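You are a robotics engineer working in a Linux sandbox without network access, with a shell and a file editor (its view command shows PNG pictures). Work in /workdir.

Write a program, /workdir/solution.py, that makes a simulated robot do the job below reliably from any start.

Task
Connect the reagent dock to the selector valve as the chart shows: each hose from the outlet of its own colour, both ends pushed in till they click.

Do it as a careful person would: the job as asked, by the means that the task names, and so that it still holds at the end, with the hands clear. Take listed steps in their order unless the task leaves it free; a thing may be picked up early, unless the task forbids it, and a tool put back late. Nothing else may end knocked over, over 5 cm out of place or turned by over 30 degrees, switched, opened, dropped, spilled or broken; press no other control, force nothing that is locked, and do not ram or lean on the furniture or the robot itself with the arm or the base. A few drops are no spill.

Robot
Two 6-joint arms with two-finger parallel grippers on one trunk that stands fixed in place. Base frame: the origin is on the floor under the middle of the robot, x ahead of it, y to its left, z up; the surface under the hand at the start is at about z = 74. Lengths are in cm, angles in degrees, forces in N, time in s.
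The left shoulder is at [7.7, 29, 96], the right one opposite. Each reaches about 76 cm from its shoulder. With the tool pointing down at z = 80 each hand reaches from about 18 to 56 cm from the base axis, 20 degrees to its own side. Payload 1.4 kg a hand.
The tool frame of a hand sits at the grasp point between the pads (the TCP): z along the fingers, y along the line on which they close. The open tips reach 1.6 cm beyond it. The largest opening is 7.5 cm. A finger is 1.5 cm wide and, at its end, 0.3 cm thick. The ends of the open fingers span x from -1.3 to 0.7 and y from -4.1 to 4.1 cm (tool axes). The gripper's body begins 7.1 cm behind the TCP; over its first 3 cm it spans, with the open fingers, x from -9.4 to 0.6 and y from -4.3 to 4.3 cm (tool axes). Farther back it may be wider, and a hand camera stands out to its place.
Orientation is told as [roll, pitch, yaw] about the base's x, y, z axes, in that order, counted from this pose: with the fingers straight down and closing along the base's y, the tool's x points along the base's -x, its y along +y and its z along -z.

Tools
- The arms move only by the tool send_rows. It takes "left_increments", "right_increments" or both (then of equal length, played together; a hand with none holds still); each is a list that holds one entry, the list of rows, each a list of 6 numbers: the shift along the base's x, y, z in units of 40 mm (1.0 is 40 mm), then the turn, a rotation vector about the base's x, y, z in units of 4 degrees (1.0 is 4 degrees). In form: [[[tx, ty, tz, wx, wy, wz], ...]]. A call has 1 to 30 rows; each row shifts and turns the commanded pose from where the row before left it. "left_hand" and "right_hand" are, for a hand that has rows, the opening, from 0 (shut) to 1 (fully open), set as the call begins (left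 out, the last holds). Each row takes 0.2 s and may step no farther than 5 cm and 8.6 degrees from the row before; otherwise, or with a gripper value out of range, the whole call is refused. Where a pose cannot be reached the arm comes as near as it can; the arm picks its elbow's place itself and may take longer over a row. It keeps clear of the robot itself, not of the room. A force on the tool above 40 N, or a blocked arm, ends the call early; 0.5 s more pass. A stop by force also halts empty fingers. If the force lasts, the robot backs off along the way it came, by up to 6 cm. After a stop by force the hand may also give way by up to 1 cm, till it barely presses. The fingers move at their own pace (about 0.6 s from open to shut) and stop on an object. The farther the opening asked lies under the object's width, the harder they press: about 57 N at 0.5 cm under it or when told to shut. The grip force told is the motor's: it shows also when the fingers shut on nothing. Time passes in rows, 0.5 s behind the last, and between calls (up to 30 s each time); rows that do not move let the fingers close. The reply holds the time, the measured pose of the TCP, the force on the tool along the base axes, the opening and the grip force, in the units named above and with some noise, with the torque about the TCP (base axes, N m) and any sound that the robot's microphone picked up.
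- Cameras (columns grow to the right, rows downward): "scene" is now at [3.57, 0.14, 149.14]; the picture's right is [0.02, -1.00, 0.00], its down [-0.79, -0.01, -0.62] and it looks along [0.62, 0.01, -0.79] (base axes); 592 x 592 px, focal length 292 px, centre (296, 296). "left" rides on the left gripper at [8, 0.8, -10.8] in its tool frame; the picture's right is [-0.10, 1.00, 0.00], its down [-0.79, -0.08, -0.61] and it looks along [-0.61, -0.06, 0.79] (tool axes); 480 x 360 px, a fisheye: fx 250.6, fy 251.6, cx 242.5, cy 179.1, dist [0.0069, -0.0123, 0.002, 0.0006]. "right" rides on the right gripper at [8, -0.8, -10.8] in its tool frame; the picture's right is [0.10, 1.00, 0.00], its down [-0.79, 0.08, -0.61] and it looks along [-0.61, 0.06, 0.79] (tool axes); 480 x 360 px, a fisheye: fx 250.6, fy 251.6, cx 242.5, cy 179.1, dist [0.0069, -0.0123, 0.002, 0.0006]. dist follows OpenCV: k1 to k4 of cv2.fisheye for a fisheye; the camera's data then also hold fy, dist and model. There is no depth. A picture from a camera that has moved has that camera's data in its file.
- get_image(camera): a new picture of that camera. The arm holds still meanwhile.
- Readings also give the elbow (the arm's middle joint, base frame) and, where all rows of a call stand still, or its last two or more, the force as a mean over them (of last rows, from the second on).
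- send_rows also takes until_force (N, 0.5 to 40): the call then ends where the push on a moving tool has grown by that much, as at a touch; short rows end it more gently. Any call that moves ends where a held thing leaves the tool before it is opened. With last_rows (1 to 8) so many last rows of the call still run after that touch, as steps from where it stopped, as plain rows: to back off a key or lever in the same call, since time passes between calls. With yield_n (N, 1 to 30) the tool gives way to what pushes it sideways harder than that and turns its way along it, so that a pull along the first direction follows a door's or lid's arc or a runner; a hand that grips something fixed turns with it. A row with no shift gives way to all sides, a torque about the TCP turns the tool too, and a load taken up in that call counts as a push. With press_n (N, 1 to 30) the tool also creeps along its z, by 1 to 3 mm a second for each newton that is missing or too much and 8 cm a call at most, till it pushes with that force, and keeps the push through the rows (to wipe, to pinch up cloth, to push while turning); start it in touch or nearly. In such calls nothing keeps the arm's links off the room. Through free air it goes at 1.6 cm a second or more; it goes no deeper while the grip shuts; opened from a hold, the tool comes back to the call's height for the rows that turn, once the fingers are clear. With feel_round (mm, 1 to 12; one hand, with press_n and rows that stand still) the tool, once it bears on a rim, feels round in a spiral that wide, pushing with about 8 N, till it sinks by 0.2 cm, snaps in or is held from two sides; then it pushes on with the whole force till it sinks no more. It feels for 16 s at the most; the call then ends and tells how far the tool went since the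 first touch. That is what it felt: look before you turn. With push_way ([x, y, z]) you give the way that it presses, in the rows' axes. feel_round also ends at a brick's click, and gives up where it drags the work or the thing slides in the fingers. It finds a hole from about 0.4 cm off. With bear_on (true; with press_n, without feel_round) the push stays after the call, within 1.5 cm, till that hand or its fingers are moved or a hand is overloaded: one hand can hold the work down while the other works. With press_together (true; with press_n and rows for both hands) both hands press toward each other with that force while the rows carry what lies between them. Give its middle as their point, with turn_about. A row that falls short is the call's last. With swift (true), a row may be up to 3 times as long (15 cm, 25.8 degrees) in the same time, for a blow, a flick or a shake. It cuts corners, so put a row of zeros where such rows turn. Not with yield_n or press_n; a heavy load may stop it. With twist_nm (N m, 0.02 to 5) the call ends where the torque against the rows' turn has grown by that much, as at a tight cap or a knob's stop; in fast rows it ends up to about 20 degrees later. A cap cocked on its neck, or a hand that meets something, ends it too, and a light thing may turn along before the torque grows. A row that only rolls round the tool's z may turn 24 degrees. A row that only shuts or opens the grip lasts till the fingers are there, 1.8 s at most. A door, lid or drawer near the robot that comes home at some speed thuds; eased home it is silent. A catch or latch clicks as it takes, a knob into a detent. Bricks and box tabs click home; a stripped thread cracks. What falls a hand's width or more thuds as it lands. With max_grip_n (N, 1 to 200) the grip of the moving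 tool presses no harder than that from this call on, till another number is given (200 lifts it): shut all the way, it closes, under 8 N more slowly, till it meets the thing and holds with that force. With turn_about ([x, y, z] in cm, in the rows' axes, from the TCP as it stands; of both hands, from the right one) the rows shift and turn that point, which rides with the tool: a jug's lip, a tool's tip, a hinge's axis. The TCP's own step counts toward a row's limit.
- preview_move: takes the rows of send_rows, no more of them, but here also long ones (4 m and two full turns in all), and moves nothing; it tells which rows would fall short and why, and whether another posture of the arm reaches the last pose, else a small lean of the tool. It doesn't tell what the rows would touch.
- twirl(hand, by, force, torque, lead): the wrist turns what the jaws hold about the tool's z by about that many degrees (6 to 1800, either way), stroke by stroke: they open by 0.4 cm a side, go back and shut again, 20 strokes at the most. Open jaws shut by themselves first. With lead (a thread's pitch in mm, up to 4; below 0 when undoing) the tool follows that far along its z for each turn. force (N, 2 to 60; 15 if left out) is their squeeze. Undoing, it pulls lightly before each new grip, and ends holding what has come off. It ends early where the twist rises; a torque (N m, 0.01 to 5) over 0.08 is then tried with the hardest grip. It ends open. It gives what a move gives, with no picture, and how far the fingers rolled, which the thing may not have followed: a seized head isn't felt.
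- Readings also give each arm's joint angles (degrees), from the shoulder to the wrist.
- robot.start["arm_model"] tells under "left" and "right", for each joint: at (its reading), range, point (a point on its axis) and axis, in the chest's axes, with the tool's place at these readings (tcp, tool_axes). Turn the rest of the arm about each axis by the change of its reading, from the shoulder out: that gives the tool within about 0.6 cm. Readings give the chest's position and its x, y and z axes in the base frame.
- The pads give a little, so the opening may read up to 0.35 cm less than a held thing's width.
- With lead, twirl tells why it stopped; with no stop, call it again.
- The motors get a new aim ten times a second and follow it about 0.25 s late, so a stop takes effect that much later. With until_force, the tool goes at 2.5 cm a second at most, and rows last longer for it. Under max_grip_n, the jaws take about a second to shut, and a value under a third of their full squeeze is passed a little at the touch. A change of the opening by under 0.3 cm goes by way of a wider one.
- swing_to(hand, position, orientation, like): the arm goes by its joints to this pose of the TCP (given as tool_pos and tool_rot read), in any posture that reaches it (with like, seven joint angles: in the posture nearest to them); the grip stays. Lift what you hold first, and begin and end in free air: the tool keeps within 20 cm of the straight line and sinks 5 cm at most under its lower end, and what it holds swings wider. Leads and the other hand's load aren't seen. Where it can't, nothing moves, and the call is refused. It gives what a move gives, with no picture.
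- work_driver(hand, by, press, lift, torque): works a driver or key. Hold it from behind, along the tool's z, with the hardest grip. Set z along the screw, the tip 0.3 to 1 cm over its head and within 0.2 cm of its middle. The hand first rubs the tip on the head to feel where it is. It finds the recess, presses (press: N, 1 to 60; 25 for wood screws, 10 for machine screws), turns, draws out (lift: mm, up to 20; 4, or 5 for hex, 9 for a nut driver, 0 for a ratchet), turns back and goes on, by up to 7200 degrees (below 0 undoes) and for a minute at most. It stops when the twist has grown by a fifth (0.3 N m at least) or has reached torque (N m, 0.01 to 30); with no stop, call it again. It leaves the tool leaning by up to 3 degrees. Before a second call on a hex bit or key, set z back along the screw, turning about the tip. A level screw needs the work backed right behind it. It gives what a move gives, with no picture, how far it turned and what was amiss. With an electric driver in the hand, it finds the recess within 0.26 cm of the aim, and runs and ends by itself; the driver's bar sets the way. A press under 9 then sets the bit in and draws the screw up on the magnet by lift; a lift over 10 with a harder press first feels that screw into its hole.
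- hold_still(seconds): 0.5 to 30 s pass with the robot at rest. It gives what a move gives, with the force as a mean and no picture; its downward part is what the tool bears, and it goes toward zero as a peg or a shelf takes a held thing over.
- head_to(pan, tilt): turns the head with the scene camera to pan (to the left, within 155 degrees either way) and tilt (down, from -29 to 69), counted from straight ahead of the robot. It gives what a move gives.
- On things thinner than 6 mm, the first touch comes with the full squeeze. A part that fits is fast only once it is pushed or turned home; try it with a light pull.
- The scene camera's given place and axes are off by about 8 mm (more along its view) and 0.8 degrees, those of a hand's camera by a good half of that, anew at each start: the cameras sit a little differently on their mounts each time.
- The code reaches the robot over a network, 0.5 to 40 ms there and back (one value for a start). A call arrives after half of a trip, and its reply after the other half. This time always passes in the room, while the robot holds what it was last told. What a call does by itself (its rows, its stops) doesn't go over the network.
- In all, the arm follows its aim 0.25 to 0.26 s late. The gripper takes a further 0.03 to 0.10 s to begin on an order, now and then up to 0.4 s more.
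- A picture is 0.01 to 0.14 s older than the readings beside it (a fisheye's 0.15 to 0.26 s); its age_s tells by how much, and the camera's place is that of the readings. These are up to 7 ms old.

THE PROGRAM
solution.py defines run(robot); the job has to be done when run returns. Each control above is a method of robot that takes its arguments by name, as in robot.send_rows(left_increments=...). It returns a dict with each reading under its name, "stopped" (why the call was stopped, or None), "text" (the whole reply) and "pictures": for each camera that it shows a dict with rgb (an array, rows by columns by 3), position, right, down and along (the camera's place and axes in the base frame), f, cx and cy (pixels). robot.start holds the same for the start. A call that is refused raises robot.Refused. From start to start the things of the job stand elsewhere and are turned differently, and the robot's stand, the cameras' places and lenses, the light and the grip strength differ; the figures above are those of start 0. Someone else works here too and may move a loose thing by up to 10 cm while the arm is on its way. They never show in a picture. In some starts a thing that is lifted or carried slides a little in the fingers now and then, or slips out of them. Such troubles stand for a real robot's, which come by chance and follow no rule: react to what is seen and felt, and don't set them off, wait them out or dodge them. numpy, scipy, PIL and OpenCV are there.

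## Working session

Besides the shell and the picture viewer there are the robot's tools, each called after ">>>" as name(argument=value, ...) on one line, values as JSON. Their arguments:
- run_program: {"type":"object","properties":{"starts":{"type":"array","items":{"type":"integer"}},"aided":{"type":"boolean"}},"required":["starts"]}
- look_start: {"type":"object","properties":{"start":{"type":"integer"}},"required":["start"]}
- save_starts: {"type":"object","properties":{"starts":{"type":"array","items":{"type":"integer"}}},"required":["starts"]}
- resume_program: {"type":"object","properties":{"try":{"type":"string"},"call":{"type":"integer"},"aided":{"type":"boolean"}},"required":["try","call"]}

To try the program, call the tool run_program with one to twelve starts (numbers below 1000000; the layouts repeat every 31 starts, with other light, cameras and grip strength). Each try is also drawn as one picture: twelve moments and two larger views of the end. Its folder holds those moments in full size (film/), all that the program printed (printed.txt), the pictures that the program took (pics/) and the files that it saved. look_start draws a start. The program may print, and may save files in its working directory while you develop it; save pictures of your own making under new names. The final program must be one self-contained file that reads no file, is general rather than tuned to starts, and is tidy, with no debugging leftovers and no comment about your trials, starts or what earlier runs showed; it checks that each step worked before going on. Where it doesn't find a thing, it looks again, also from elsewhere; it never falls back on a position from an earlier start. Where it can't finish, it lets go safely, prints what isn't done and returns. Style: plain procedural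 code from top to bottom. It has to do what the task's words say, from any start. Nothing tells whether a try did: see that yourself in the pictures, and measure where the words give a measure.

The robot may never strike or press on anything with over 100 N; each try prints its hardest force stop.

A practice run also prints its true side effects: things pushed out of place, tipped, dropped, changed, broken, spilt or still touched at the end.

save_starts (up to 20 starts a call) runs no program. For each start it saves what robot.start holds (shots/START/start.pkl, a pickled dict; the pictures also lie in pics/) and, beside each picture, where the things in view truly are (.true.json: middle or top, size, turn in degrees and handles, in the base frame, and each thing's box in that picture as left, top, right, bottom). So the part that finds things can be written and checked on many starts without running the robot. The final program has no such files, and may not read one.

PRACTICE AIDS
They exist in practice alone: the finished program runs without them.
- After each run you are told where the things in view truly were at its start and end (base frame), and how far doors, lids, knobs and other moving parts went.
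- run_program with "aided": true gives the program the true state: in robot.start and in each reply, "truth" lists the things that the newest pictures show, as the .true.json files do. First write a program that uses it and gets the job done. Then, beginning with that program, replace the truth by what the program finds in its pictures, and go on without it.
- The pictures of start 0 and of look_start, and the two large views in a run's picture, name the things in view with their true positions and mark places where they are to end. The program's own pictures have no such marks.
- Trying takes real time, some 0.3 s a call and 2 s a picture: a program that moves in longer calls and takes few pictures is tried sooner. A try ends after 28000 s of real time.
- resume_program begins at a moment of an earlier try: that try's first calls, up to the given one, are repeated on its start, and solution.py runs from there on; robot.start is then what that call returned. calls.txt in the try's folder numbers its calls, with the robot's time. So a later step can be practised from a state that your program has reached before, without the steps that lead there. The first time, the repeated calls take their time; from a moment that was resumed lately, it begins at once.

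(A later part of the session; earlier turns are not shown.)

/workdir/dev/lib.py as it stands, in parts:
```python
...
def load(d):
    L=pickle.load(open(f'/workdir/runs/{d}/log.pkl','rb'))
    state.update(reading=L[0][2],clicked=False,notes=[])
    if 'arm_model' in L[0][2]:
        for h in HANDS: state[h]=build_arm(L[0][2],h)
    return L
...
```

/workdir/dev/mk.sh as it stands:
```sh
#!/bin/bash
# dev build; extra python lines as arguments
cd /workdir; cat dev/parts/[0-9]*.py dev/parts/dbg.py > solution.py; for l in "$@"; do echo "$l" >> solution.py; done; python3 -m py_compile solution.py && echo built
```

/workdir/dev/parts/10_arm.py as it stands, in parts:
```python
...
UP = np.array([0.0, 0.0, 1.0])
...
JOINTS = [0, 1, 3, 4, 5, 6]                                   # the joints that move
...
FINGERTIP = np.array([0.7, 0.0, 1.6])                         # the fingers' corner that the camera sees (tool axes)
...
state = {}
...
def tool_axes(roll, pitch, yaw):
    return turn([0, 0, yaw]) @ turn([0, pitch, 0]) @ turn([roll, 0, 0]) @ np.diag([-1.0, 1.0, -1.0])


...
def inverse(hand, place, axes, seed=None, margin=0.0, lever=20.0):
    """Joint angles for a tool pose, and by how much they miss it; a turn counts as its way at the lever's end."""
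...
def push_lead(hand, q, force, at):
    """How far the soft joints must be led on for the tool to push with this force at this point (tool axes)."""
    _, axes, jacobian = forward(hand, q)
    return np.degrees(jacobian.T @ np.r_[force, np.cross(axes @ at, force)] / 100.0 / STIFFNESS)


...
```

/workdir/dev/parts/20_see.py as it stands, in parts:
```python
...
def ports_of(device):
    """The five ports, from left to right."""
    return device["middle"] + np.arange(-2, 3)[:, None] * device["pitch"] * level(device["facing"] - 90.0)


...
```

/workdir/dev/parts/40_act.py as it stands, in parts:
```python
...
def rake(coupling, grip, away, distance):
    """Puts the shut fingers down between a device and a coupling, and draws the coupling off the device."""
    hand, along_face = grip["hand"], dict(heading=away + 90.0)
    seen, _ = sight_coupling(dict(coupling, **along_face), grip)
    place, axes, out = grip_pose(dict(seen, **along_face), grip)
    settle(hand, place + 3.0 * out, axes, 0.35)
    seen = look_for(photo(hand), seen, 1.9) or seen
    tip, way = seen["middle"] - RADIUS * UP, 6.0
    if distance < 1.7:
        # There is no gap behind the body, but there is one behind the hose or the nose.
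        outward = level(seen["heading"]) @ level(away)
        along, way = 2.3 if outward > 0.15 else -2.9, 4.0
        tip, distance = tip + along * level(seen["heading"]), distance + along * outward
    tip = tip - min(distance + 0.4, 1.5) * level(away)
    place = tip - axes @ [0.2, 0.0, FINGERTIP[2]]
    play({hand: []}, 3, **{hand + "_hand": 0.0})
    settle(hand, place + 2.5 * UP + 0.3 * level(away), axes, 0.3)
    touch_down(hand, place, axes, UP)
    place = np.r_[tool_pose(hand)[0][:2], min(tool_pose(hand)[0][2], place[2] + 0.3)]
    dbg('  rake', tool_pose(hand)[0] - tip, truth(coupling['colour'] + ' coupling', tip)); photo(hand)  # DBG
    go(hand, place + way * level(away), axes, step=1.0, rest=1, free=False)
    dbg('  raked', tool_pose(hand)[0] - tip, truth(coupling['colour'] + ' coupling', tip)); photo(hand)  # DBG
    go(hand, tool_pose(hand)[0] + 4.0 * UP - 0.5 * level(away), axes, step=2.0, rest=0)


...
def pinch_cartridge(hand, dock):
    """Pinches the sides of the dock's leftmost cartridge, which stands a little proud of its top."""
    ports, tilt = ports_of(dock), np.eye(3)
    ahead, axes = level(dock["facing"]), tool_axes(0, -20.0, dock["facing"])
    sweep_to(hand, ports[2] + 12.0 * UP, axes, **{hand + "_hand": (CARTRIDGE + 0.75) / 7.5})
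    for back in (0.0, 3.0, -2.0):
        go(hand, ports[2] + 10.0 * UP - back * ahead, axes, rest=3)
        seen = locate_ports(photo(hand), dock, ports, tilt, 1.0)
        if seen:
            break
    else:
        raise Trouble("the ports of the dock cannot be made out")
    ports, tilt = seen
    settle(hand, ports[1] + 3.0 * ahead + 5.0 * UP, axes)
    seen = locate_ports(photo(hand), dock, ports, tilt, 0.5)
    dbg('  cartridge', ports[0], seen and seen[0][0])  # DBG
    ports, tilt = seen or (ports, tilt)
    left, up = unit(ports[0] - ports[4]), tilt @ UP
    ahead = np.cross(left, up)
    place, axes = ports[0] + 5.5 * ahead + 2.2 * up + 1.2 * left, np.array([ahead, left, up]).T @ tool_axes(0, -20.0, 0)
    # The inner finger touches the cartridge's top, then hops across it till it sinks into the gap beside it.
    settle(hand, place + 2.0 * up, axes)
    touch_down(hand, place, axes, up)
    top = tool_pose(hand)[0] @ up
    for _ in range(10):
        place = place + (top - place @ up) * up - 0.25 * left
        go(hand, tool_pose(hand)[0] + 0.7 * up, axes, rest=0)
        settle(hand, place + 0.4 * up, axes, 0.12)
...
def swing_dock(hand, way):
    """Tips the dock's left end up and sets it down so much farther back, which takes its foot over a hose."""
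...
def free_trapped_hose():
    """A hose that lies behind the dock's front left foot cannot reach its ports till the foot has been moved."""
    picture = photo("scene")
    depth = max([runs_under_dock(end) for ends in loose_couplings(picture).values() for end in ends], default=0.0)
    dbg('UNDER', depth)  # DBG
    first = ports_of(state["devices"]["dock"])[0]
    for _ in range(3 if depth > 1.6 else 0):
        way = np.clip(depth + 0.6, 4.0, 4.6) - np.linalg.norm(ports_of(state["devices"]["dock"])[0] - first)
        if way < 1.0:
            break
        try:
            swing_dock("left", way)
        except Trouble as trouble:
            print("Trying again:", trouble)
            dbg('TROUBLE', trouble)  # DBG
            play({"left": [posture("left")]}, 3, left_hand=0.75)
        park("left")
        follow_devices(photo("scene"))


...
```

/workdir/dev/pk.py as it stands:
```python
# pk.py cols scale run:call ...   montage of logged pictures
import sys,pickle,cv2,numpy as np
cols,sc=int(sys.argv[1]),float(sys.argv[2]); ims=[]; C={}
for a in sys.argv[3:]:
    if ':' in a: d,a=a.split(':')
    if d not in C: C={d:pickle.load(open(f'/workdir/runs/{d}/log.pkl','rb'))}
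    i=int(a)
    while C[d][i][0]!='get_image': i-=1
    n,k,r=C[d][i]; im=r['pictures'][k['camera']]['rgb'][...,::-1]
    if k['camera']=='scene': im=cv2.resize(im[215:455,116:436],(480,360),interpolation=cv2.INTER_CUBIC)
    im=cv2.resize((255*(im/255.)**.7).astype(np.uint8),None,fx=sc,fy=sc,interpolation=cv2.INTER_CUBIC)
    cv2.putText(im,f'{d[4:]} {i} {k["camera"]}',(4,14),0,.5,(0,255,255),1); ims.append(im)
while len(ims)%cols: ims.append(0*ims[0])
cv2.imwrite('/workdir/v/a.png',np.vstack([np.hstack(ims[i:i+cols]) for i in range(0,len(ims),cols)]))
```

```bash
cd /workdir; for s in 7 38 44; do echo == $s; grep -E "hop|deep|gap|TROUBLE|rake|set down" runs/034_start$s/dbg.txt | sed -E 's/ +/ /g; s/None//g; s/^ ([0-9]+) [0-9]+ [0-9.]+/\1/' | cut -c1-75 | head -36; grep " swing " runs/034_start$s/dbg.txt | sed -E 's/.*swing ([0-9.]+) [0-9.]+ ([0-9.]+) \[ *([-0-9.]+) +[-0-9.]+ +([-0-9.]+) *\].*/\1:\3,\4/' | tr '\n' ' '; echo; done; python3 dev/pk.py 4 0.8 034_start7:$(grep " rake " runs/034_start7/dbg.txt | awk '{print $1+1}') 034_start38:$(grep " rake " runs/034_start38/dbg.txt | awk '{print $1+1}') 034_start7:$(grep " gap " runs/034_start7/dbg.txt | head -1 | awk '{print $1+1}') $(grep " gap " runs/034_start7/dbg.txt | head -2 | tail -1 | awk '{print $1+1}')
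```

```text
== 7
24 hop [-0.08 -0.11 -0.01] 0.95 [7.3, 2.6, 11.8]
28 hop [-0.22 -0.02 0.01] 0.7 [6.6, 2.6, 9.6]
31 hop [-0.11 0.06 -0.03] 0.45 [0.5, 0.9, 9.6]
35 hop [ 0.41 0.12 -0.06] 0.2 [8.2, 2.4, 9.2]
39 hop [ 0.02 -0.02 -0.52] -0.05 [-0.5, 0.5, 6.7]
40 deep [ 0.01 -0.04 -0.53]
41 gap 4.34
60 set down [ 5.28 -0.32 0.85] [-16.3, -0.8, -1.2] 4.34 [([55.5, 29.3, 77.3
64 TROUBLE park the arm was stopped: stopped in row 15 (left hand): the arm
82 hop [-0.15 -0.04 -0.01] 0.95 [2.1, 0.6, 6.6]
86 hop [-0.1 0.02 -0. ] 0.7 [5.3, 1.4, 6.5]
89 hop [-0.17 -0.04 -0. ] 0.45 [11.2, 3.2, 5.2]
93 hop [-0.37 -0.03 -0.02] 0.2 [10.2, 2.8, 8.8]
97 hop [-0.3 0.02 -0.52] -0.05 [4.0, 0.3, 7.9]
98 deep [-0.25 -0.02 -0.53]
99 gap 4.39
113 set down [1.1 0.23 0.5 ] [-20.0, -2.5, -1.5] 4.38 [([55.7, 29.6, 77.3],
135 hop [-0.21 0.03 0.04] 0.95 [6.9, 2.0, 5.4]
139 hop [0.04 0.06 0.09] 0.7 [5.2, 1.4, 2.4]
143 hop [0. 0.04 0.13] 0.45 [10.3, 1.7, 1.0]
147 hop [-0.26 0.03 -0.46] 0.2 [2.2, 1.0, 1.9]
148 deep [-0.12 -0.05 -0.51]
149 gap 4.39
161 TROUBLE the arm was stopped: stopped in row 2 (left hand): the held thi
164 TROUBLE park the arm was stopped: stopped in row 15 (left hand): the ar
179 rake [-0.75 -0.27 1.99] ([46.8, -3.5, 74.6], 12.0, 90)
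181 raked [-4.83 -0.01 1.53] ([46.4, -3.6, 74.6], 11.0, 90)
0.0:0.,0. 5.0:0.1,0.08 10.0:0.18,0.13 15.0:0.17,0.17 15.8:-0.09,0.27 16.6:-0.2,0.65 17.4:-0.19,0.95 18.2:-0.21,1.32 15.39:-0.12,1.54 15.75:0.27,1.64 15.88:0.93,1.67 15.94:1.56,1.79 15.75:2.14,1.82 15.48:2.69,1.81 15.24:3.53,2.06 14.45:3.9,1.8 14.23:3.22,-0.22 15.33:4.51,0.51 0.0:0.,0. 5.0:0.19,0.12 10.0:0.24,0.17 15.0:0.25,0.22 15.8:0.02,0.51 16.6:-0.1,0.65 17.4:-0.14,1.08 18.2:-0.03,1.17 19.0:-0.12,1.61 16.27:0.13,2.33 14.88:0.72,2.29 13.59:0.41,1.03 14.69:1.81,1.62 0.0:0.,0. 5.0:0.35,0.15 10.0:0.52,0.21 15.0:0.5,0.24 15.8:0.68,0.66 16.6:0.07,0.65 17.4:0.15,0.86 18.2:0.17,1.14 19.0:0.1,1.49 16.53:-0.13,1.82 16.27:-0.03,1.62 
== 38
25 hop [-0.19 0.13 0.01] 0.95 [8.7, 1.7, 9.0]
29 hop [-0.14 0.17 0.03] 0.7 [-0.1, 1.2, 7.8]
33 hop [-0.19 0.08 -0. ] 0.45 [8.7, 2.2, 9.7]
36 hop [-0.03 0.11 -0. ] 0.2 [2.1, 1.4, 8.4]
40 hop [ 0.08 -0. -0.53] -0.05 [-4.8, -1.1, 4.5]
41 deep [ 0.03 0.05 -0.54]
42 gap 4.37
62 set down [ 5.17 -0.38 0.58] [-12.8, -2.2, 0.0] 4.36 [([55.7, 29.3, 77.3]
83 rake [-0.72 -0.2 0.6 ] ([46.8, -3.5, 74.6], 12.0, 90)
85 raked [-4.37 0.17 0.72] ([43.6, -3.2, 74.7], -171.0, 93)
0.0:0.,0. 5.0:0.13,0.11 10.0:0.16,0.14 15.0:0.21,0.18 15.8:0.15,0.33 16.6:0.12,0.43 17.4:0.11,0.78 18.2:0.12,1.01 19.0:0.04,1.47 16.58:0.08,1.49 17.04:0.51,1.99 16.4:1.04,2. 15.74:1.65,2.01 15.06:2.27,2. 14.4:2.85,1.98 13.78:3.39,1.92 13.3:4.09,1.94 12.77:3.64,0.33 13.87:5.38,0.4 
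== 44
25 hop [-0.15 -0. -0.07] 0.95 [6.1, 2.9, 10.3]
28 hop [-0.01 0.02 -0.06] 0.7 [3.2, 2.3, 9.3]
32 hop [-0.17 -0.04 -0.09] 0.45 [-1.4, 1.0, 8.4]
36 hop [-0.2 -0.06 -0.57] 0.2 [0.0, -0.2, 7.5]
37 deep [-0.2 -0.04 -0.59]
38 gap 4.37
55 set down [ 3.96 -0.18 0.38] [9.5, 4.1, 3.3] 4.36 [([53.8, 30.7, 77.3], -
74 rake [-0.46 -0.56 1.48] ([43.4, -4.2, 74.7], -6.0, 90)
76 raked [-5.99 -0.69 1.94] ([38.3, -3.1, 74.7], 161.0, 90)
0.0:0.,0. 5.0:0.09,0.24 10.0:0.13,0.31 15.0:0.14,0.62 15.8:0.16,0.66 16.6:0.13,0.79 17.4:0.13,0.98 18.2:0.15,1.28 15.48:0.34,1.69 15.5:0.79,1.82 15.24:1.33,1.82 14.98:1.92,1.83 14.69:2.43,1.88 14.29:2.92,1.84 13.99:3.43,1.82 13.72:4.13,1.81 
```

View /workdir/v/a.png

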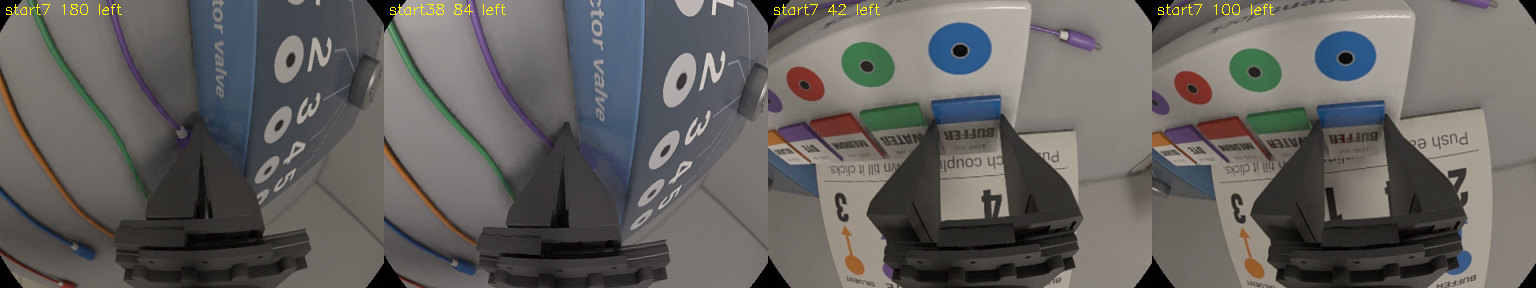

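```bash
cd /workdir; cat > dev/t18.py <<'E'
exec(open('/workdir/dev/lib.py').read())
L=load('034_start7'); np.set_printoptions(precision=0)
for i in (42,50,56,57,58,59,60,61,62,63,64,65,66):
    n,k,r=L[i]
    if 'left_tool_pos' in r: print(i,n[:4],len(k.get('left_increments',[[]])[0]),np.array(r['left_joint angles'])[JOINTS],np.array(r['left_tool_pos']),np.array(r['left_tool_rot']))
for pitch in (-20,-30,-38):
    for p in ([55.5,40.5,82],[60,39.8,84],[64,30,84],[50,25,82]):
        q,m=inverse('left',np.array(p,float),tool_axes(0,pitch,-3)); print(pitch,p,q,q+push_lead('left',q,15*UP,FINGERTIP))
E
python3 dev/t18.py
```

```text
50 send 2 [-10.  52.  64.  51.  92.  -6.] [54. 39. 83.] [  3. -13.   4.]
56 send 2 [ -9.  63.  42.  62.  89. -13.] [58. 39. 83.] [  2. -14.  -4.]
57 send 2 [ -9.  66.  37.  64.  89. -14.] [58. 39. 83.] [  2. -13.  -5.]
58 send 2 [ -9.  72.  29.  70.  88. -15.] [57. 38. 81.] [ 1. -9. -7.]
59 send 2 [ -9.  73.  25.  70.  88. -16.] [58. 39. 82.] [  2. -12.  -7.]
60 send 12 [ -9.  70.  30.  65.  89. -16.] [59. 39. 82.] [  3. -15.  -7.]
61 send 3 [ -9.  71.  28.  67.  89. -16.] [59. 40. 82.] [  3. -14.  -7.]
62 send 3 [ -9.  70.  17.  75.  88. -16.] [59. 39. 88.] [  3. -17.  -8.]
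63 send 1 [ -9.  67.  16.  78.  88. -16.] [59. 39. 91.] [  4. -18.  -8.]
64 send 15 [-22. -15.  97.  83.  84. -22.] [ 26.  38. 107.] [  1. -17.  -1.]
65 send 4 [-21. -19.  91.  87.  85. -26.] [ 24.  38. 110.] [  6. -22.  -6.]
66 send 4 [-22. -10.  96.  84.  84. -21.] [ 26.  38. 105.] [ -2. -12.   1.]
-20 [55.5, 40.5, 82] [-12.  50.  69.  41.  85. -15.] [-12.  45.  66.  38.  84. -15.]
-20 [60, 39.8, 84] [-11.  64.  39.  58.  85. -13.] [-11.  58.  36.  55.  85. -13.]
-20 [64, 30, 84] [-0. 79.  9. 69. 89. -3.] [-0. 73.  6. 65. 89. -3.]
-20 [50, 25, 82] [ 7. 36. 94. 30. 91.  3.] [ 7. 32. 91. 27. 91.  3.]
-30 [55.5, 40.5, 82] [-13.  42.  86.  23.  82. -14.] [-13.  37.  83.  16.  81. -14.]
-30 [60, 39.8, 84] [-11.  50.  67.  34.  83. -13.] [-11.  45.  63.  27.  82. -13.]
-30 [64, 30, 84] [-0. 59. 50. 41. 88. -3.] [-0. 53. 46. 34. 88. -3.]
-30 [50, 25, 82] [  7.  30. 108.  13.  92.   3.] [  7.  25. 104.   6.  92.   3.]
-38 [55.5, 40.5, 82] [-14.  38.  97.   8.  79. -14.] [-14.  32.  94.  -2.  78. -14.]
-38 [60, 39.8, 84] [-12.  44.  81.  18.  81. -12.] [-12.  38.  77.   8.  79. -12.]
-38 [64, 30, 84] [-0. 51. 69. 22. 88. -3.] [-0. 45. 65. 12. 88. -3.]
-38 [50, 25, 82] [  7.  26. 117.  -1.  93.   3.] [  7.  21. 114. -11.  93.   3.]
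```

```bash
cd /workdir; python3 - <<'E'
def sub(f, old, new,n=1):
    s=open(f).read(); assert s.count(old)==n,(f,old,s.count(old)); open(f,'w').write(s.replace(old,new))
C='dev/parts/40_act.py'
sub(C,"else -2.9, 4.0","else -3.8, 4.5")
sub(C,"tool_axes(0, -20.0,","tool_axes(0, -32.0,",2)
sub(C,"ports[0] + 5.5 * ahead + 2.2 * up + 1.2 * left","ports[0] + 5.0 * ahead + 2.2 * up + 1.1 * left")
sub(C,'''        way = np.clip(depth + 0.6, 4.0, 4.6) - np.linalg.norm(ports_of(state["devices"]["dock"])[0] - first)
        if way < 1.0:
            break
        try:
            swing_dock("left", way)
''','''        way = np.clip(depth + 0.6, 4.0, 4.6) - np.linalg.norm(ports_of(state["devices"]["dock"])[0] - first)
        if way < 1.1:
            break
        try:
            swing_dock("left", way)
''')
E
dev/mk.sh
```

```text
built
```

>>> run_program(starts=[7,13,18,9,22,24,26,2,3,5,10,21], aided=true)

```text
start 7: the program ran to its end; ended at 1226 s after 955 calls; force stops 0; side effects: none; picture: runs/035_start7/film.png
truly, at the start (base frame, cm): blue hose middle [31.7, 17.0, 74.3]; blue coupling middle [32.0, 44.3, 74.7], turned 1.0 degrees; blue coupling middle [32.0, -10.3, 74.6], turned 0.0 degrees; green hose middle [41.1, 5.5, 74.3]; green coupling middle [40.3, 32.7, 74.7], turned 3.0 degrees; green coupling middle [42.3, -21.7, 74.6], turned 2.0 degrees; red hose middle [25.3, 10.0, 74.3]; red coupling middle [27.9, 37.2, 74.7], turned -4.0 degrees; red coupling middle [23.2, -17.1, 74.6], turned -5.0 degrees; purple hose middle [46.4, 23.3, 74.3]; purple coupling middle [50.3, 50.3, 74.7], turned -7.0 degrees; purple coupling middle [46.8, -3.5, 74.6], turned 12.0 degrees; orange hose middle [36.8, 14.6, 74.3]; orange coupling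 middle [38.0, 41.9, 74.7], turned -1.0 degrees; orange coupling middle [36.1, -12.6, 74.6], turned -2.0 degrees; reagent dock middle [53.7, 29.6, 77.3], turned -86.0 degrees
truly, at the end (base frame, cm): blue hose middle [52.3, 24.2, 84.8]; blue coupling middle [52.9, 40.2, 81.4], turned -167.0 degrees; blue coupling middle [51.0, 4.6, 81.4], turned -163.0 degrees; green hose middle [56.6, 16.0, 87.8]; green coupling middle [52.4, 35.0, 81.4], turned -168.0 degrees; green coupling middle [50.3, -3.8, 81.4], turned -163.0 degrees; red hose middle [49.8, 22.0, 82.5]; red coupling middle [51.8, 29.8, 81.4], turned 132.0 degrees; red coupling middle [51.4, 8.7, 81.4], turned -163.0 degrees; purple hose middle [51.0, 11.9, 85.1]; purple coupling middle [51.3, 24.7, 81.4], turned 148.0 degrees; purple coupling middle [50.0, -8.0, 81.4], turned -107.0 degrees; orange hose middle [50.1, 9.6, 81.6]; orange coupling middle [50.7, 19.5, 81.4], turned 149.0 degrees; orange coupling middle [50.7, 0.3, 81.4], turned -164.0 degrees; reagent dock middle [56.0, 29.4, 77.3], turned -96.0 degrees
Trying again: the purple coupling is not where it was
Trying again: the arm was stopped: stopped in row 6 (left hand): the arm was blocked; the commanded pose is now the measured one
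On the way aside: the arm was stopped: stopped in row 15 (left hand): the arm was blocked; the commanded pose is now the measured one
Trying again: the purple coupling does not lie as it seemed to
Trying again: the purple coupling does not lie as it seemed to
Trying again: the fingers do not get down round the purple coupling
Trying again: the fingers do not get down round the purple coupling
Trying again: the red coupling did not click into the dock
Trying again: the fingers do not get down round the purple coupling
Trying again: the fingers do not get down round the purple coupling
Trying again: the fingers do not get down round the purple coupling

start 13: the program ran to its end; ended at 804 s after 635 calls; force stops 0; side effects: none; picture: runs/035_start13/film.png
truly, at the start (base frame, cm): blue hose middle [31.6, 17.0, 74.4]; blue coupling middle [32.0, 44.3, 74.7], turned 1.0 degrees; blue coupling middle [32.0, -10.2, 74.6], turned 0.0 degrees; green hose middle [38.5, 8.2, 74.3]; green coupling middle [37.7, 35.5, 74.7], turned 2.0 degrees; green coupling middle [40.1, -19.0, 74.6], turned 3.0 degrees; red hose middle [26.3, 7.8, 74.3]; red coupling middle [27.9, 35.0, 74.7], turned -2.0 degrees; red coupling middle [25.4, -19.4, 74.6], turned -4.0 degrees; purple hose middle [45.6, 21.8, 74.2]; purple coupling middle [48.4, 48.9, 74.7], turned -10.0 degrees; purple coupling middle [43.3, -5.3, 74.6], turned -5.0 degrees; orange hose middle [31.8, 18.8, 74.3]; orange coupling middle [38.5, 44.9, 74.7], turned -13.0 degrees; orange coupling middle [33.6, -5.1, 74.7], turned 42.0 degrees; reagent dock middle [51.6, 30.5, 77.3], turned -90.0 degrees
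truly, at the end (base frame, cm): blue hose middle [47.3, 22.0, 81.2]; blue coupling middle [51.0, 41.8, 81.4], turned 104.0 degrees; blue coupling middle [49.1, 5.9, 81.4], turned -156.0 degrees; green hose middle [54.2, 17.7, 88.5]; green coupling middle [50.2, 36.6, 81.4], turned -168.0 degrees; green coupling middle [48.8, -2.4, 81.4], turned -160.0 degrees; red hose middle [50.0, 18.0, 80.8]; red coupling middle [49.5, 31.5, 81.4], turned 59.0 degrees; red coupling middle [49.3, 10.1, 81.4], turned -160.0 degrees; purple hose middle [54.3, 11.4, 85.7]; purple coupling middle [48.6, 26.4, 81.4], turned 148.0 degrees; purple coupling middle [48.6, -6.6, 81.4], turned -62.0 degrees; orange hose middle [45.7, 13.2, 80.1]; orange coupling middle [47.8, 21.2, 81.4], turned 150.0 degrees; orange coupling middle [49.0, 1.8, 81.4], turned -114.0 degrees; reagent dock middle [53.6, 30.9, 77.3], turned -99.0 degrees
Trying again: the purple coupling sits badly in the fingers

start 18: the program ran to its end; ended at 1170 s after 932 calls; force stops 0; side effects: none; picture: runs/035_start18/film.png
truly, at the start (base frame, cm): blue hose middle [31.7, 12.0, 74.3]; blue coupling middle [32.0, 39.3, 74.7], turned 1.0 degrees; blue coupling middle [32.0, -15.3, 74.6], turned 0.0 degrees; green hose middle [38.6, -0.6, 74.3]; green coupling middle [39.9, 26.7, 74.7], turned -1.0 degrees; green coupling middle [37.7, -27.8, 74.6], turned -2.0 degrees; red hose middle [27.5, 3.8, 74.3]; red coupling middle [28.2, 31.0, 74.7], turned 0.0 degrees; red coupling middle [27.4, -23.5, 74.6], turned -1.0 degrees; purple hose middle [45.6, 17.3, 74.3]; purple coupling middle [49.1, 44.3, 74.6], turned -5.0 degrees; purple coupling middle [42.4, -9.7, 74.6], turned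 -7.0 degrees; orange hose middle [35.1, 11.0, 74.3]; orange coupling middle [35.4, 38.3, 74.7], turned 1.0 degrees; orange coupling middle [35.4, -16.3, 74.6], turned 0.0 degrees; reagent dock middle [53.2, 24.8, 77.3], turned -85.0 degrees
truly, at the end (base frame, cm): blue hose middle [46.8, 18.8, 87.8]; blue coupling middle [38.3, 27.6, 81.4], turned -127.0 degrees; blue coupling middle [49.7, -0.9, 81.4], turned -165.0 degrees; green hose middle [51.0, 10.3, 88.2]; green coupling middle [41.4, 23.4, 81.4], turned -125.0 degrees; green coupling middle [48.7, -9.2, 81.4], turned -166.0 degrees; red hose middle [47.8, 15.7, 85.2]; red coupling middle [44.4, 19.1, 81.4], turned -122.0 degrees; red coupling middle [50.2, 3.3, 81.4], turned -168.0 degrees; purple hose middle [38.3, 28.9, 74.5]; purple coupling middle [26.9, 40.9, 74.7], turned -129.0 degrees; purple coupling middle [46.7, 4.6, 74.6], turned -170.0 degrees; orange hose middle [58.4, 4.1, 84.8]; orange coupling middle [50.6, 10.7, 81.4], turned -167.0 degrees; orange coupling middle [49.2, -5.0, 81.4], turned -118.0 degrees; reagent dock middle [47.8, 21.6, 77.3], turned -54.0 degrees
Trying again: the arm was stopped: stopped in row 2 (left hand): the arm was blocked; the commanded pose is now the measured one
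Trying again: the arm was stopped: stopped in row 2 (left hand): the arm was blocked; the commanded pose is now the measured one
Trying again: the arm was stopped: stopped in row 2 (left hand): the arm was blocked; the commanded pose is now the measured one
Trying again: the ports of the dock cannot be made out
Trying again: the ports of the dock cannot be made out
Trying again: the purple coupling does not lie as it seemed to
Trying again: the purple coupling does not lie as it seemed to
Not done: the purple hose is not in the dock.
Not done: the purple hose is not in the valve.

start 9: the program ran to its end; ended at 650 s after 498 calls; force stops 0; side effects: none; picture: runs/035_start9/film.png
truly, at the start (base frame, cm): blue hose middle [34.0, 22.0, 74.3]; blue coupling middle [37.5, 49.1, 74.7], turned -6.0 degrees; blue coupling middle [30.9, -5.0, 74.6], turned -7.0 degrees; green hose middle [38.5, 8.0, 74.3]; green coupling middle [38.8, 35.3, 74.7], turned 1.0 degrees; green coupling middle [38.8, -19.3, 74.6], turned 0.0 degrees; red hose middle [27.8, 14.3, 74.3]; red coupling middle [31.2, 41.4, 74.7], turned -6.0 degrees; red coupling middle [24.7, -12.8, 74.6], turned -7.0 degrees; purple hose middle [42.6, 7.3, 74.3]; purple coupling middle [42.2, 34.5, 74.7], turned 2.0 degrees; purple coupling middle [43.5, -20.0, 74.6], turned 1.0 degrees; orange hose middle [35.6, 14.7, 74.3]; orange coupling middle [38.0, 41.9, 74.7], turned -4.0 degrees; orange coupling middle [33.7, -12.5, 74.6], turned -4.0 degrees; reagent dock middle [52.0, 25.6, 77.3], turned -91.0 degrees
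truly, at the end (base frame, cm): blue hose middle [49.8, 16.3, 84.7]; blue coupling middle [47.9, 36.1, 81.4], turned 159.0 degrees; blue coupling middle [50.0, -1.4, 81.4], turned 154.0 degrees; green hose middle [53.4, 10.5, 87.6]; green coupling middle [47.9, 30.9, 81.4], turned 158.0 degrees; green coupling middle [49.4, -9.7, 81.4], turned 153.0 degrees; red hose middle [49.0, 9.8, 84.1]; red coupling middle [47.8, 25.7, 81.4], turned 156.0 degrees; red coupling middle [50.3, 2.8, 81.4], turned 154.0 degrees; purple hose middle [55.0, 3.9, 85.8]; purple coupling middle [47.8, 20.5, 81.4], turned 156.0 degrees; purple coupling middle [49.0, -13.9, 81.4], turned -164.0 degrees; orange hose middle [50.9, 5.9, 81.3]; orange coupling middle [47.7, 15.3, 81.4], turned 158.0 degrees; orange coupling middle [49.7, -5.6, 81.4], turned -71.0 degrees; head block middle [30.0, 62.6, 74.7], turned -90.0 degrees

start 22: the program ran to its end; ended at 1241 s after 1024 calls; force stops 0; side effects: none; picture: runs/035_start22/film.png
truly, at the start (base frame, cm): blue hose middle [37.1, 20.4, 74.4]; blue coupling middle [34.9, 46.4, 74.7], turned -11.0 degrees; blue coupling middle [43.2, -5.6, 74.6], turned 0.0 degrees; green hose middle [39.1, 3.0, 74.3]; green coupling middle [40.8, 29.4, 74.7], turned -18.0 degrees; green coupling middle [40.4, -23.8, 74.6], turned -3.0 degrees; red hose middle [33.8, 17.8, 74.3]; red coupling middle [39.5, 44.2, 74.7], turned -3.0 degrees; red coupling middle [28.6, -8.9, 74.6], turned -11.0 degrees; purple hose middle [43.6, -0.1, 74.3]; purple coupling middle [42.4, 27.2, 74.7], turned 2.0 degrees; purple coupling middle [45.5, -27.2, 74.6], turned 4.0 degrees; orange hose middle [39.5, 19.6, 74.4]; orange coupling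 middle [44.8, 46.4, 74.7], turned -10.0 degrees; orange coupling middle [34.9, -7.1, 74.6], turned -3.0 degrees; reagent dock middle [53.5, 24.2, 77.3], turned -86.0 degrees
truly, at the end (base frame, cm): blue hose middle [47.1, 17.3, 80.0]; blue coupling middle [48.5, 34.3, 81.4], turned -154.0 degrees; blue coupling middle [51.4, -0.9, 81.4], turned 148.0 degrees; green hose middle [49.0, 10.3, 81.2]; green coupling middle [48.9, 29.1, 81.4], turned -155.0 degrees; green coupling middle [50.9, -9.3, 81.4], turned -161.0 degrees; red hose middle [48.0, 15.9, 81.7]; red coupling middle [49.3, 23.9, 81.4], turned 163.0 degrees; red coupling middle [51.7, 3.3, 81.4], turned -115.0 degrees; purple hose middle [57.1, 3.9, 87.8]; purple coupling middle [49.7, 18.7, 81.4], turned -152.0 degrees; purple coupling middle [50.6, -13.5, 81.4], turned -148.0 degrees; orange hose middle [49.0, 10.8, 82.2]; orange coupling middle [50.0, 13.5, 81.4], turned -152.0 degrees; orange coupling middle [51.1, -5.1, 81.4], turned 31.0 degrees; head block middle [30.0, 62.6, 74.7], turned -90.0 degrees
Trying again: the blue coupling did not click into the valve
Trying again: the fingers do not get down round the orange coupling
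Trying again: the fingers do not get down round the orange coupling
Trying again: the fingers do not get down round the orange coupling
Trying again: the fingers do not get down round the orange coupling
Trying again: the fingers do not get down round the orange coupling
Trying again: the ports of the valve cannot be made out

start 24: the program ran to its end; ended at 1074 s after 837 calls; force stops 4, the hardest at 40 N; side effects: none; picture: runs/035_start24/film.png
truly, at the start (base frame, cm): blue hose middle [39.0, 26.8, 74.3]; blue coupling middle [43.4, 53.7, 74.7], turned -8.0 degrees; blue coupling middle [36.1, -0.1, 74.7], turned -3.0 degrees; green hose middle [38.7, 5.5, 74.3]; green coupling middle [42.7, 32.5, 74.7], turned -7.0 degrees; green coupling middle [35.1, -21.4, 74.6], turned -6.0 degrees; red hose middle [33.9, 14.6, 74.7]; red coupling middle [32.7, 41.7, 74.6], turned 2.0 degrees; red coupling middle [41.1, -11.0, 74.6], turned 29.0 degrees; purple hose middle [47.7, 10.6, 74.3]; purple coupling middle [48.1, 37.8, 74.7], turned 0.0 degrees; purple coupling middle [47.8, -16.7, 74.6], turned 0.0 degrees; orange hose middle [35.4, 7.3, 74.3]; orange coupling middle [29.9, 33.5, 74.6], turned 25.0 degrees; orange coupling middle [40.7, -19.3, 74.6], turned 4.0 degrees; reagent dock middle [58.4, 29.2, 77.3], turned -94.0 degrees
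truly, at the end (base frame, cm): blue hose middle [52.9, 22.0, 80.1]; blue coupling middle [54.9, 39.9, 81.4], turned 155.0 degrees; blue coupling middle [57.7, 5.6, 81.4], turned -172.0 degrees; green hose middle [53.4, 16.2, 81.0]; green coupling middle [54.5, 34.7, 81.4], turned 153.0 degrees; green coupling middle [55.3, -2.5, 81.4], turned -172.0 degrees; red hose middle [50.9, 15.5, 78.7]; red coupling middle [54.2, 29.5, 81.4], turned -161.0 degrees; red coupling middle [43.4, -2.4, 74.7], turned -85.0 degrees; purple hose middle [55.8, 9.7, 81.8]; purple coupling middle [53.8, 24.3, 81.4], turned 155.0 degrees; purple coupling middle [54.1, -6.5, 81.4], turned -164.0 degrees; orange hose middle [53.9, 14.3, 81.3]; orange coupling middle [53.4, 19.1, 81.4], turned -168.0 degrees; orange coupling middle [56.4, 1.5, 81.6], turned -124.0 degrees
Trying again: the arm was stopped: stopped in row 3 (left hand): the force on the tool passed its limit at 40 N (the readings are from after the stop); the commanded pose is now the measured one
Trying again: the arm was stopped: stopped in row 4 (left hand): the force on the tool passed its limit at 40 N (the readings are from after the stop); the commanded pose is now the measured one
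Trying again: the arm was stopped: stopped in row 4 (left hand): the force on the tool passed its limit at 40 N (the readings are from after the stop); the commanded pose is now the measured one
Trying again: the arm was stopped: stopped in row 4 (left hand): the force on the tool passed its limit at 40 N (the readings are from after the stop); the commanded pose is now the measured one
Trying again: the orange coupling sits badly in the fingers
Trying again: the red coupling did not click into the valve
Not done: the red hose is not in the valve.

start 26: the program ran to its end; ended at 1049 s after 807 calls; force stops 1, the hardest at 40 N; side effects: none; picture: runs/035_start26/film.png
truly, at the start (base frame, cm): blue hose middle [37.3, 7.3, 74.4]; blue coupling middle [37.0, 34.5, 74.7], turned 1.0 degrees; blue coupling middle [43.3, -18.5, 75.1], turned 30.0 degrees; green hose middle [43.5, 3.0, 74.2]; green coupling middle [43.8, 30.3, 74.7], turned 1.0 degrees; green coupling middle [43.8, -24.2, 74.7], turned 7.0 degrees; red hose middle [31.4, 3.8, 74.3]; red coupling middle [32.6, 31.1, 74.7], turned -1.0 degrees; red coupling middle [30.6, -23.4, 74.6], turned -2.0 degrees; purple hose middle [41.5, -3.8, 74.3]; purple coupling middle [47.1, 21.8, 74.7], turned 13.0 degrees; purple coupling middle [35.1, -29.8, 74.6], turned -4.0 degrees; orange hose middle [41.8, -7.3, 74.4]; orange coupling middle [40.8, 20.0, 74.7], turned 1.0 degrees; orange coupling middle [43.8, -34.4, 74.6], turned 4.0 degrees; reagent dock middle [58.5, 21.4, 77.3], turned -92.0 degrees
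truly, at the end (base frame, cm): blue hose middle [52.6, 11.7, 81.7]; blue coupling middle [54.5, 31.9, 81.4], turned -162.0 degrees; blue coupling middle [54.4, -5.6, 81.4], turned 155.0 degrees; green hose middle [52.4, 7.3, 81.1]; green coupling middle [54.3, 26.8, 81.4], turned -162.0 degrees; green coupling middle [54.0, -13.9, 81.4], turned -162.0 degrees; red hose middle [52.8, 13.2, 83.1]; red coupling middle [54.2, 21.6, 81.4], turned 155.0 degrees; red coupling middle [54.6, -1.4, 81.4], turned -161.0 degrees; purple hose middle [50.3, 0.5, 79.4]; purple coupling middle [51.0, 22.4, 74.9], turned 170.0 degrees; purple coupling middle [53.7, -18.2, 81.4], turned 154.0 degrees; orange hose middle [52.2, -4.3, 82.9]; orange coupling middle [53.8, 11.2, 81.4], turned -27.0 degrees; orange coupling middle [54.1, -9.8, 81.4], turned -162.0 degrees; head block middle [35.0, 57.6, 74.7], turned -90.0 degrees
Trying again: the red coupling did not click into the dock
Trying again: the arm was stopped: stopped in row 3 (left hand): the force on the tool passed its limit at 40 N (the readings are from after the stop); the commanded pose is now the measured one
Not done: the purple hose is not in the dock.

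start 2: the program ran to its end; ended at 686 s after 542 calls; force stops 0; side effects: none; picture: runs/035_start2/film.png
truly, at the start (base frame, cm): blue hose middle [31.3, 9.2, 74.3]; blue coupling middle [32.0, 36.4, 74.7], turned 0.0 degrees; blue coupling middle [31.0, -18.1, 74.6], turned -1.0 degrees; green hose middle [38.5, -2.0, 74.3]; green coupling middle [38.8, 25.3, 74.7], turned 1.0 degrees; green coupling middle [38.8, -29.3, 74.6], turned 0.0 degrees; red hose middle [27.6, -0.4, 74.3]; red coupling middle [29.0, 26.8, 74.7], turned -1.0 degrees; red coupling middle [26.8, -27.6, 74.6], turned -2.0 degrees; purple hose middle [41.9, 0.0, 74.3]; purple coupling middle [42.2, 27.3, 74.7], turned 1.0 degrees; purple coupling middle [42.2, -27.3, 74.6], turned 0.0 degrees; orange hose middle [34.2, 1.0, 74.3]; orange coupling middle [34.9, 28.2, 74.7], turned 0.0 degrees; orange coupling middle [33.9, -26.3, 74.6], turned -1.0 degrees; reagent dock middle [52.8, 16.1, 77.3], turned -96.0 degrees
truly, at the end (base frame, cm): blue hose middle [48.3, 9.0, 84.0]; blue coupling middle [49.6, 26.9, 81.4], turned 151.0 degrees; blue coupling middle [50.9, -9.2, 81.4], turned 159.0 degrees; green hose middle [54.8, 3.3, 87.7]; green coupling middle [49.1, 21.7, 81.4], turned -166.0 degrees; green coupling middle [50.7, -17.5, 81.4], turned -160.0 degrees; red hose middle [47.0, 7.9, 82.8]; red coupling middle [48.6, 16.5, 81.4], turned -163.0 degrees; red coupling middle [51.0, -4.9, 81.4], turned -158.0 degrees; purple hose middle [48.6, -4.2, 82.8]; purple coupling middle [48.0, 11.4, 81.4], turned 153.0 degrees; purple coupling middle [50.6, -21.8, 81.4], turned -157.0 degrees; orange hose middle [47.8, -6.0, 81.7]; orange coupling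 middle [47.5, 6.2, 81.4], turned 151.0 degrees; orange coupling middle [50.8, -13.4, 81.4], turned -157.0 degrees; head block middle [30.0, 52.6, 74.7], turned -90.0 degrees

start 3: the program ran to its end; ended at 594 s after 451 calls; force stops 0; side effects: none; picture: runs/035_start3/film.png
truly, at the start (base frame, cm): blue hose middle [29.0, 11.2, 74.3]; blue coupling middle [28.7, 38.4, 74.7], turned 2.0 degrees; blue coupling middle [29.9, -16.0, 74.6], turned 2.0 degrees; green hose middle [41.1, -7.2, 74.3]; green coupling middle [38.5, 19.5, 74.7], turned 1.0 degrees; green coupling middle [44.0, -34.0, 74.6], turned -1.0 degrees; red hose middle [27.8, 3.0, 74.3]; red coupling middle [30.0, 30.2, 74.7], turned -3.0 degrees; red coupling middle [26.2, -24.2, 74.6], turned -3.0 degrees; purple hose middle [41.1, 3.6, 74.3]; purple coupling middle [41.3, 30.8, 74.7], turned -2.0 degrees; purple coupling middle [38.8, -23.5, 74.6], turned -7.0 degrees; orange hose middle [36.0, 12.0, 74.3]; orange coupling middle [36.6, 39.3, 74.7], turned 0.0 degrees; orange coupling middle [35.9, -15.2, 74.6], turned -1.0 degrees; reagent dock middle [52.6, 18.0, 77.3], turned -86.0 degrees
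truly, at the end (base frame, cm): blue hose middle [48.9, 9.8, 86.2]; blue coupling middle [47.7, 28.1, 81.4], turned 160.0 degrees; blue coupling middle [47.3, -5.8, 81.4], turned 158.0 degrees; green hose middle [49.5, 5.4, 86.3]; green coupling middle [48.1, 22.9, 81.4], turned -109.0 degrees; green coupling middle [47.3, -14.2, 81.4], turned 112.0 degrees; red hose middle [46.1, 10.3, 81.4]; red coupling middle [48.4, 17.7, 81.4], turned 162.0 degrees; red coupling middle [47.3, -1.6, 81.4], turned -158.0 degrees; purple hose middle [45.6, -2.3, 80.6]; purple coupling middle [48.8, 12.5, 81.4], turned 158.0 degrees; purple coupling middle [47.3, -18.4, 81.4], turned -148.0 degrees; orange hose middle [49.2, 0.5, 80.9]; orange coupling middle [49.2, 7.3, 81.4], turned 162.0 degrees; orange coupling middle [47.3, -10.0, 81.4], turned -111.0 degrees; head block middle [30.0, 57.6, 74.7], turned -90.0 degrees

start 5: the program ran to its end; ended at 722 s after 555 calls; force stops 0; side effects: none; picture: runs/035_start5/film.png
truly, at the start (base frame, cm): blue hose middle [31.7, 2.0, 74.3]; blue coupling middle [32.0, 29.3, 74.7], turned 1.0 degrees; blue coupling middle [32.0, -25.3, 74.6], turned 0.0 degrees; green hose middle [39.9, -12.6, 74.3]; green coupling middle [38.3, 14.4, 74.7], turned 3.0 degrees; green coupling middle [43.2, -39.5, 74.6], turned 3.0 degrees; red hose middle [27.2, -8.5, 74.3]; red coupling middle [22.9, 18.5, 74.7], turned 10.0 degrees; red coupling middle [31.9, -35.3, 74.6], turned 9.0 degrees; purple hose middle [39.5, -3.0, 74.3]; purple coupling middle [40.7, 24.2, 74.7], turned 0.0 degrees; purple coupling middle [39.6, -30.0, 74.6], turned 11.0 degrees; orange hose middle [36.4, -2.9, 74.3]; orange coupling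 middle [37.0, 24.4, 74.7], turned 0.0 degrees; orange coupling middle [36.3, -30.1, 74.6], turned -1.0 degrees; reagent dock middle [52.3, 14.9, 77.3], turned -93.0 degrees
truly, at the end (base frame, cm): blue hose middle [48.9, 9.5, 85.0]; blue coupling middle [48.7, 25.6, 81.4], turned -163.0 degrees; blue coupling middle [48.5, -10.0, 81.4], turned -161.0 degrees; green hose middle [52.8, -0.5, 83.6]; green coupling middle [48.4, 20.4, 81.4], turned 64.0 degrees; green coupling middle [48.7, -18.4, 81.4], turned -161.0 degrees; red hose middle [47.4, 9.1, 83.4]; red coupling middle [48.1, 15.2, 81.4], turned -162.0 degrees; red coupling middle [48.4, -5.8, 81.4], turned -162.0 degrees; purple hose middle [53.0, -4.6, 84.6]; purple coupling middle [47.8, 10.0, 81.4], turned 153.0 degrees; purple coupling middle [48.7, -22.6, 81.4], turned 156.0 degrees; orange hose middle [46.1, -6.9, 81.3]; orange coupling middle [47.5, 4.8, 81.4], turned 153.0 degrees; orange coupling middle [48.6, -14.2, 81.4], turned -161.0 degrees; head block middle [30.0, 52.6, 74.7], turned -90.0 degrees

start 10: the program ran to its end; ended at 1119 s after 907 calls; force stops 0; side effects: none; picture: runs/035_start10/film.png
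truly, at the start (base frame, cm): blue hose middle [38.5, 24.9, 74.4]; blue coupling middle [45.7, 50.7, 74.6], turned -13.0 degrees; blue coupling middle [35.5, -1.9, 74.6], turned -8.0 degrees; green hose middle [44.6, 5.5, 74.3]; green coupling middle [44.8, 32.7, 74.7], turned 1.0 degrees; green coupling middle [44.7, -21.8, 74.6], turned 0.0 degrees; red hose middle [30.0, 14.8, 74.3]; red coupling middle [28.6, 42.0, 74.7], turned 5.0 degrees; red coupling middle [31.9, -12.4, 74.6], turned 3.0 degrees; purple hose middle [48.1, 22.6, 74.3]; purple coupling middle [50.2, 49.8, 74.7], turned -3.0 degrees; purple coupling middle [46.5, -4.6, 74.6], turned -4.0 degrees; orange hose middle [41.5, 15.0, 74.3]; orange coupling middle [40.0, 41.6, 74.6], turned 21.0 degrees; orange coupling middle [38.9, -12.0, 74.6], turned -4.0 degrees; reagent dock middle [57.8, 30.1, 77.3], turned -88.0 degrees
truly, at the end (base frame, cm): blue hose middle [53.9, 23.4, 83.4]; blue coupling middle [53.0, 40.5, 81.4], turned -94.0 degrees; blue coupling middle [56.0, 4.0, 81.4], turned 163.0 degrees; green hose middle [60.3, 16.5, 85.2]; green coupling middle [53.1, 35.3, 81.4], turned 161.0 degrees; green coupling middle [56.4, -4.4, 81.4], turned -156.0 degrees; red hose middle [55.9, 24.0, 84.7]; red coupling middle [53.3, 30.1, 81.4], turned -154.0 degrees; red coupling middle [55.8, 8.2, 81.4], turned -158.0 degrees; purple hose middle [61.5, 9.5, 87.0]; purple coupling middle [53.3, 24.9, 81.4], turned 159.0 degrees; purple coupling middle [56.6, -8.6, 81.4], turned -152.0 degrees; orange hose middle [53.3, 13.4, 81.7]; orange coupling middle [53.4, 19.7, 81.4], turned 102.0 degrees; orange coupling middle [56.2, -0.2, 81.4], turned -155.0 degrees
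Trying again: the orange coupling did not click into the dock
Trying again: the blue coupling sits badly in the fingers
Trying again: the orange coupling did not click into the dock

start 21: the program ran to its end; ended at 685 s after 543 calls; force stops 0; side effects: none; picture: runs/035_start21/film.png
truly, at the start (base frame, cm): blue hose middle [30.3, 16.7, 74.3]; blue coupling middle [30.0, 43.8, 74.7], turned 2.0 degrees; blue coupling middle [32.3, -10.4, 74.7], turned 3.0 degrees; green hose middle [42.2, 18.8, 74.3]; green coupling middle [48.2, 45.4, 74.7], turned -14.0 degrees; green coupling middle [36.8, -7.8, 74.6], turned -6.0 degrees; red hose middle [32.5, -2.7, 74.4]; red coupling middle [28.0, 23.7, 74.7], turned -4.0 degrees; red coupling middle [36.8, -29.2, 74.6], turned -1.0 degrees; purple hose middle [41.2, 15.1, 74.3]; purple coupling middle [41.2, 41.5, 74.6], turned 166.0 degrees; purple coupling middle [40.8, -11.1, 74.7], turned 158.0 degrees; orange hose middle [32.2, 4.8, 74.3]; orange coupling middle [34.8, 31.6, 74.7], turned 7.0 degrees; orange coupling middle [27.5, -21.6, 74.6], turned -1.0 degrees; reagent dock middle [52.3, 23.6, 77.3], turned -88.0 degrees
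truly, at the end (base frame, cm): blue hose middle [48.2, 18.8, 82.9]; blue coupling middle [51.6, 34.4, 81.3], turned -165.0 degrees; blue coupling middle [48.5, -0.1, 81.4], turned -162.0 degrees; green hose middle [48.9, 11.2, 83.3]; green coupling middle [50.9, 29.2, 81.4], turned -164.0 degrees; green coupling middle [47.7, -8.5, 81.4], turned 149.0 degrees; red hose middle [53.0, 10.8, 84.2]; red coupling middle [50.2, 24.1, 81.4], turned 102.0 degrees; red coupling middle [48.8, 4.1, 81.4], turned -165.0 degrees; purple hose middle [48.3, 4.5, 82.8]; purple coupling middle [49.6, 18.9, 81.4], turned -166.0 degrees; purple coupling middle [47.4, -12.7, 81.4], turned -165.0 degrees; orange hose middle [47.5, -0.8, 83.2]; orange coupling middle [48.9, 13.8, 81.3], turned 151.0 degrees; orange coupling middle [48.1, -4.3, 81.4], turned -167.0 degrees; head block middle [30.0, 62.6, 74.7], turned -90.0 degrees
```

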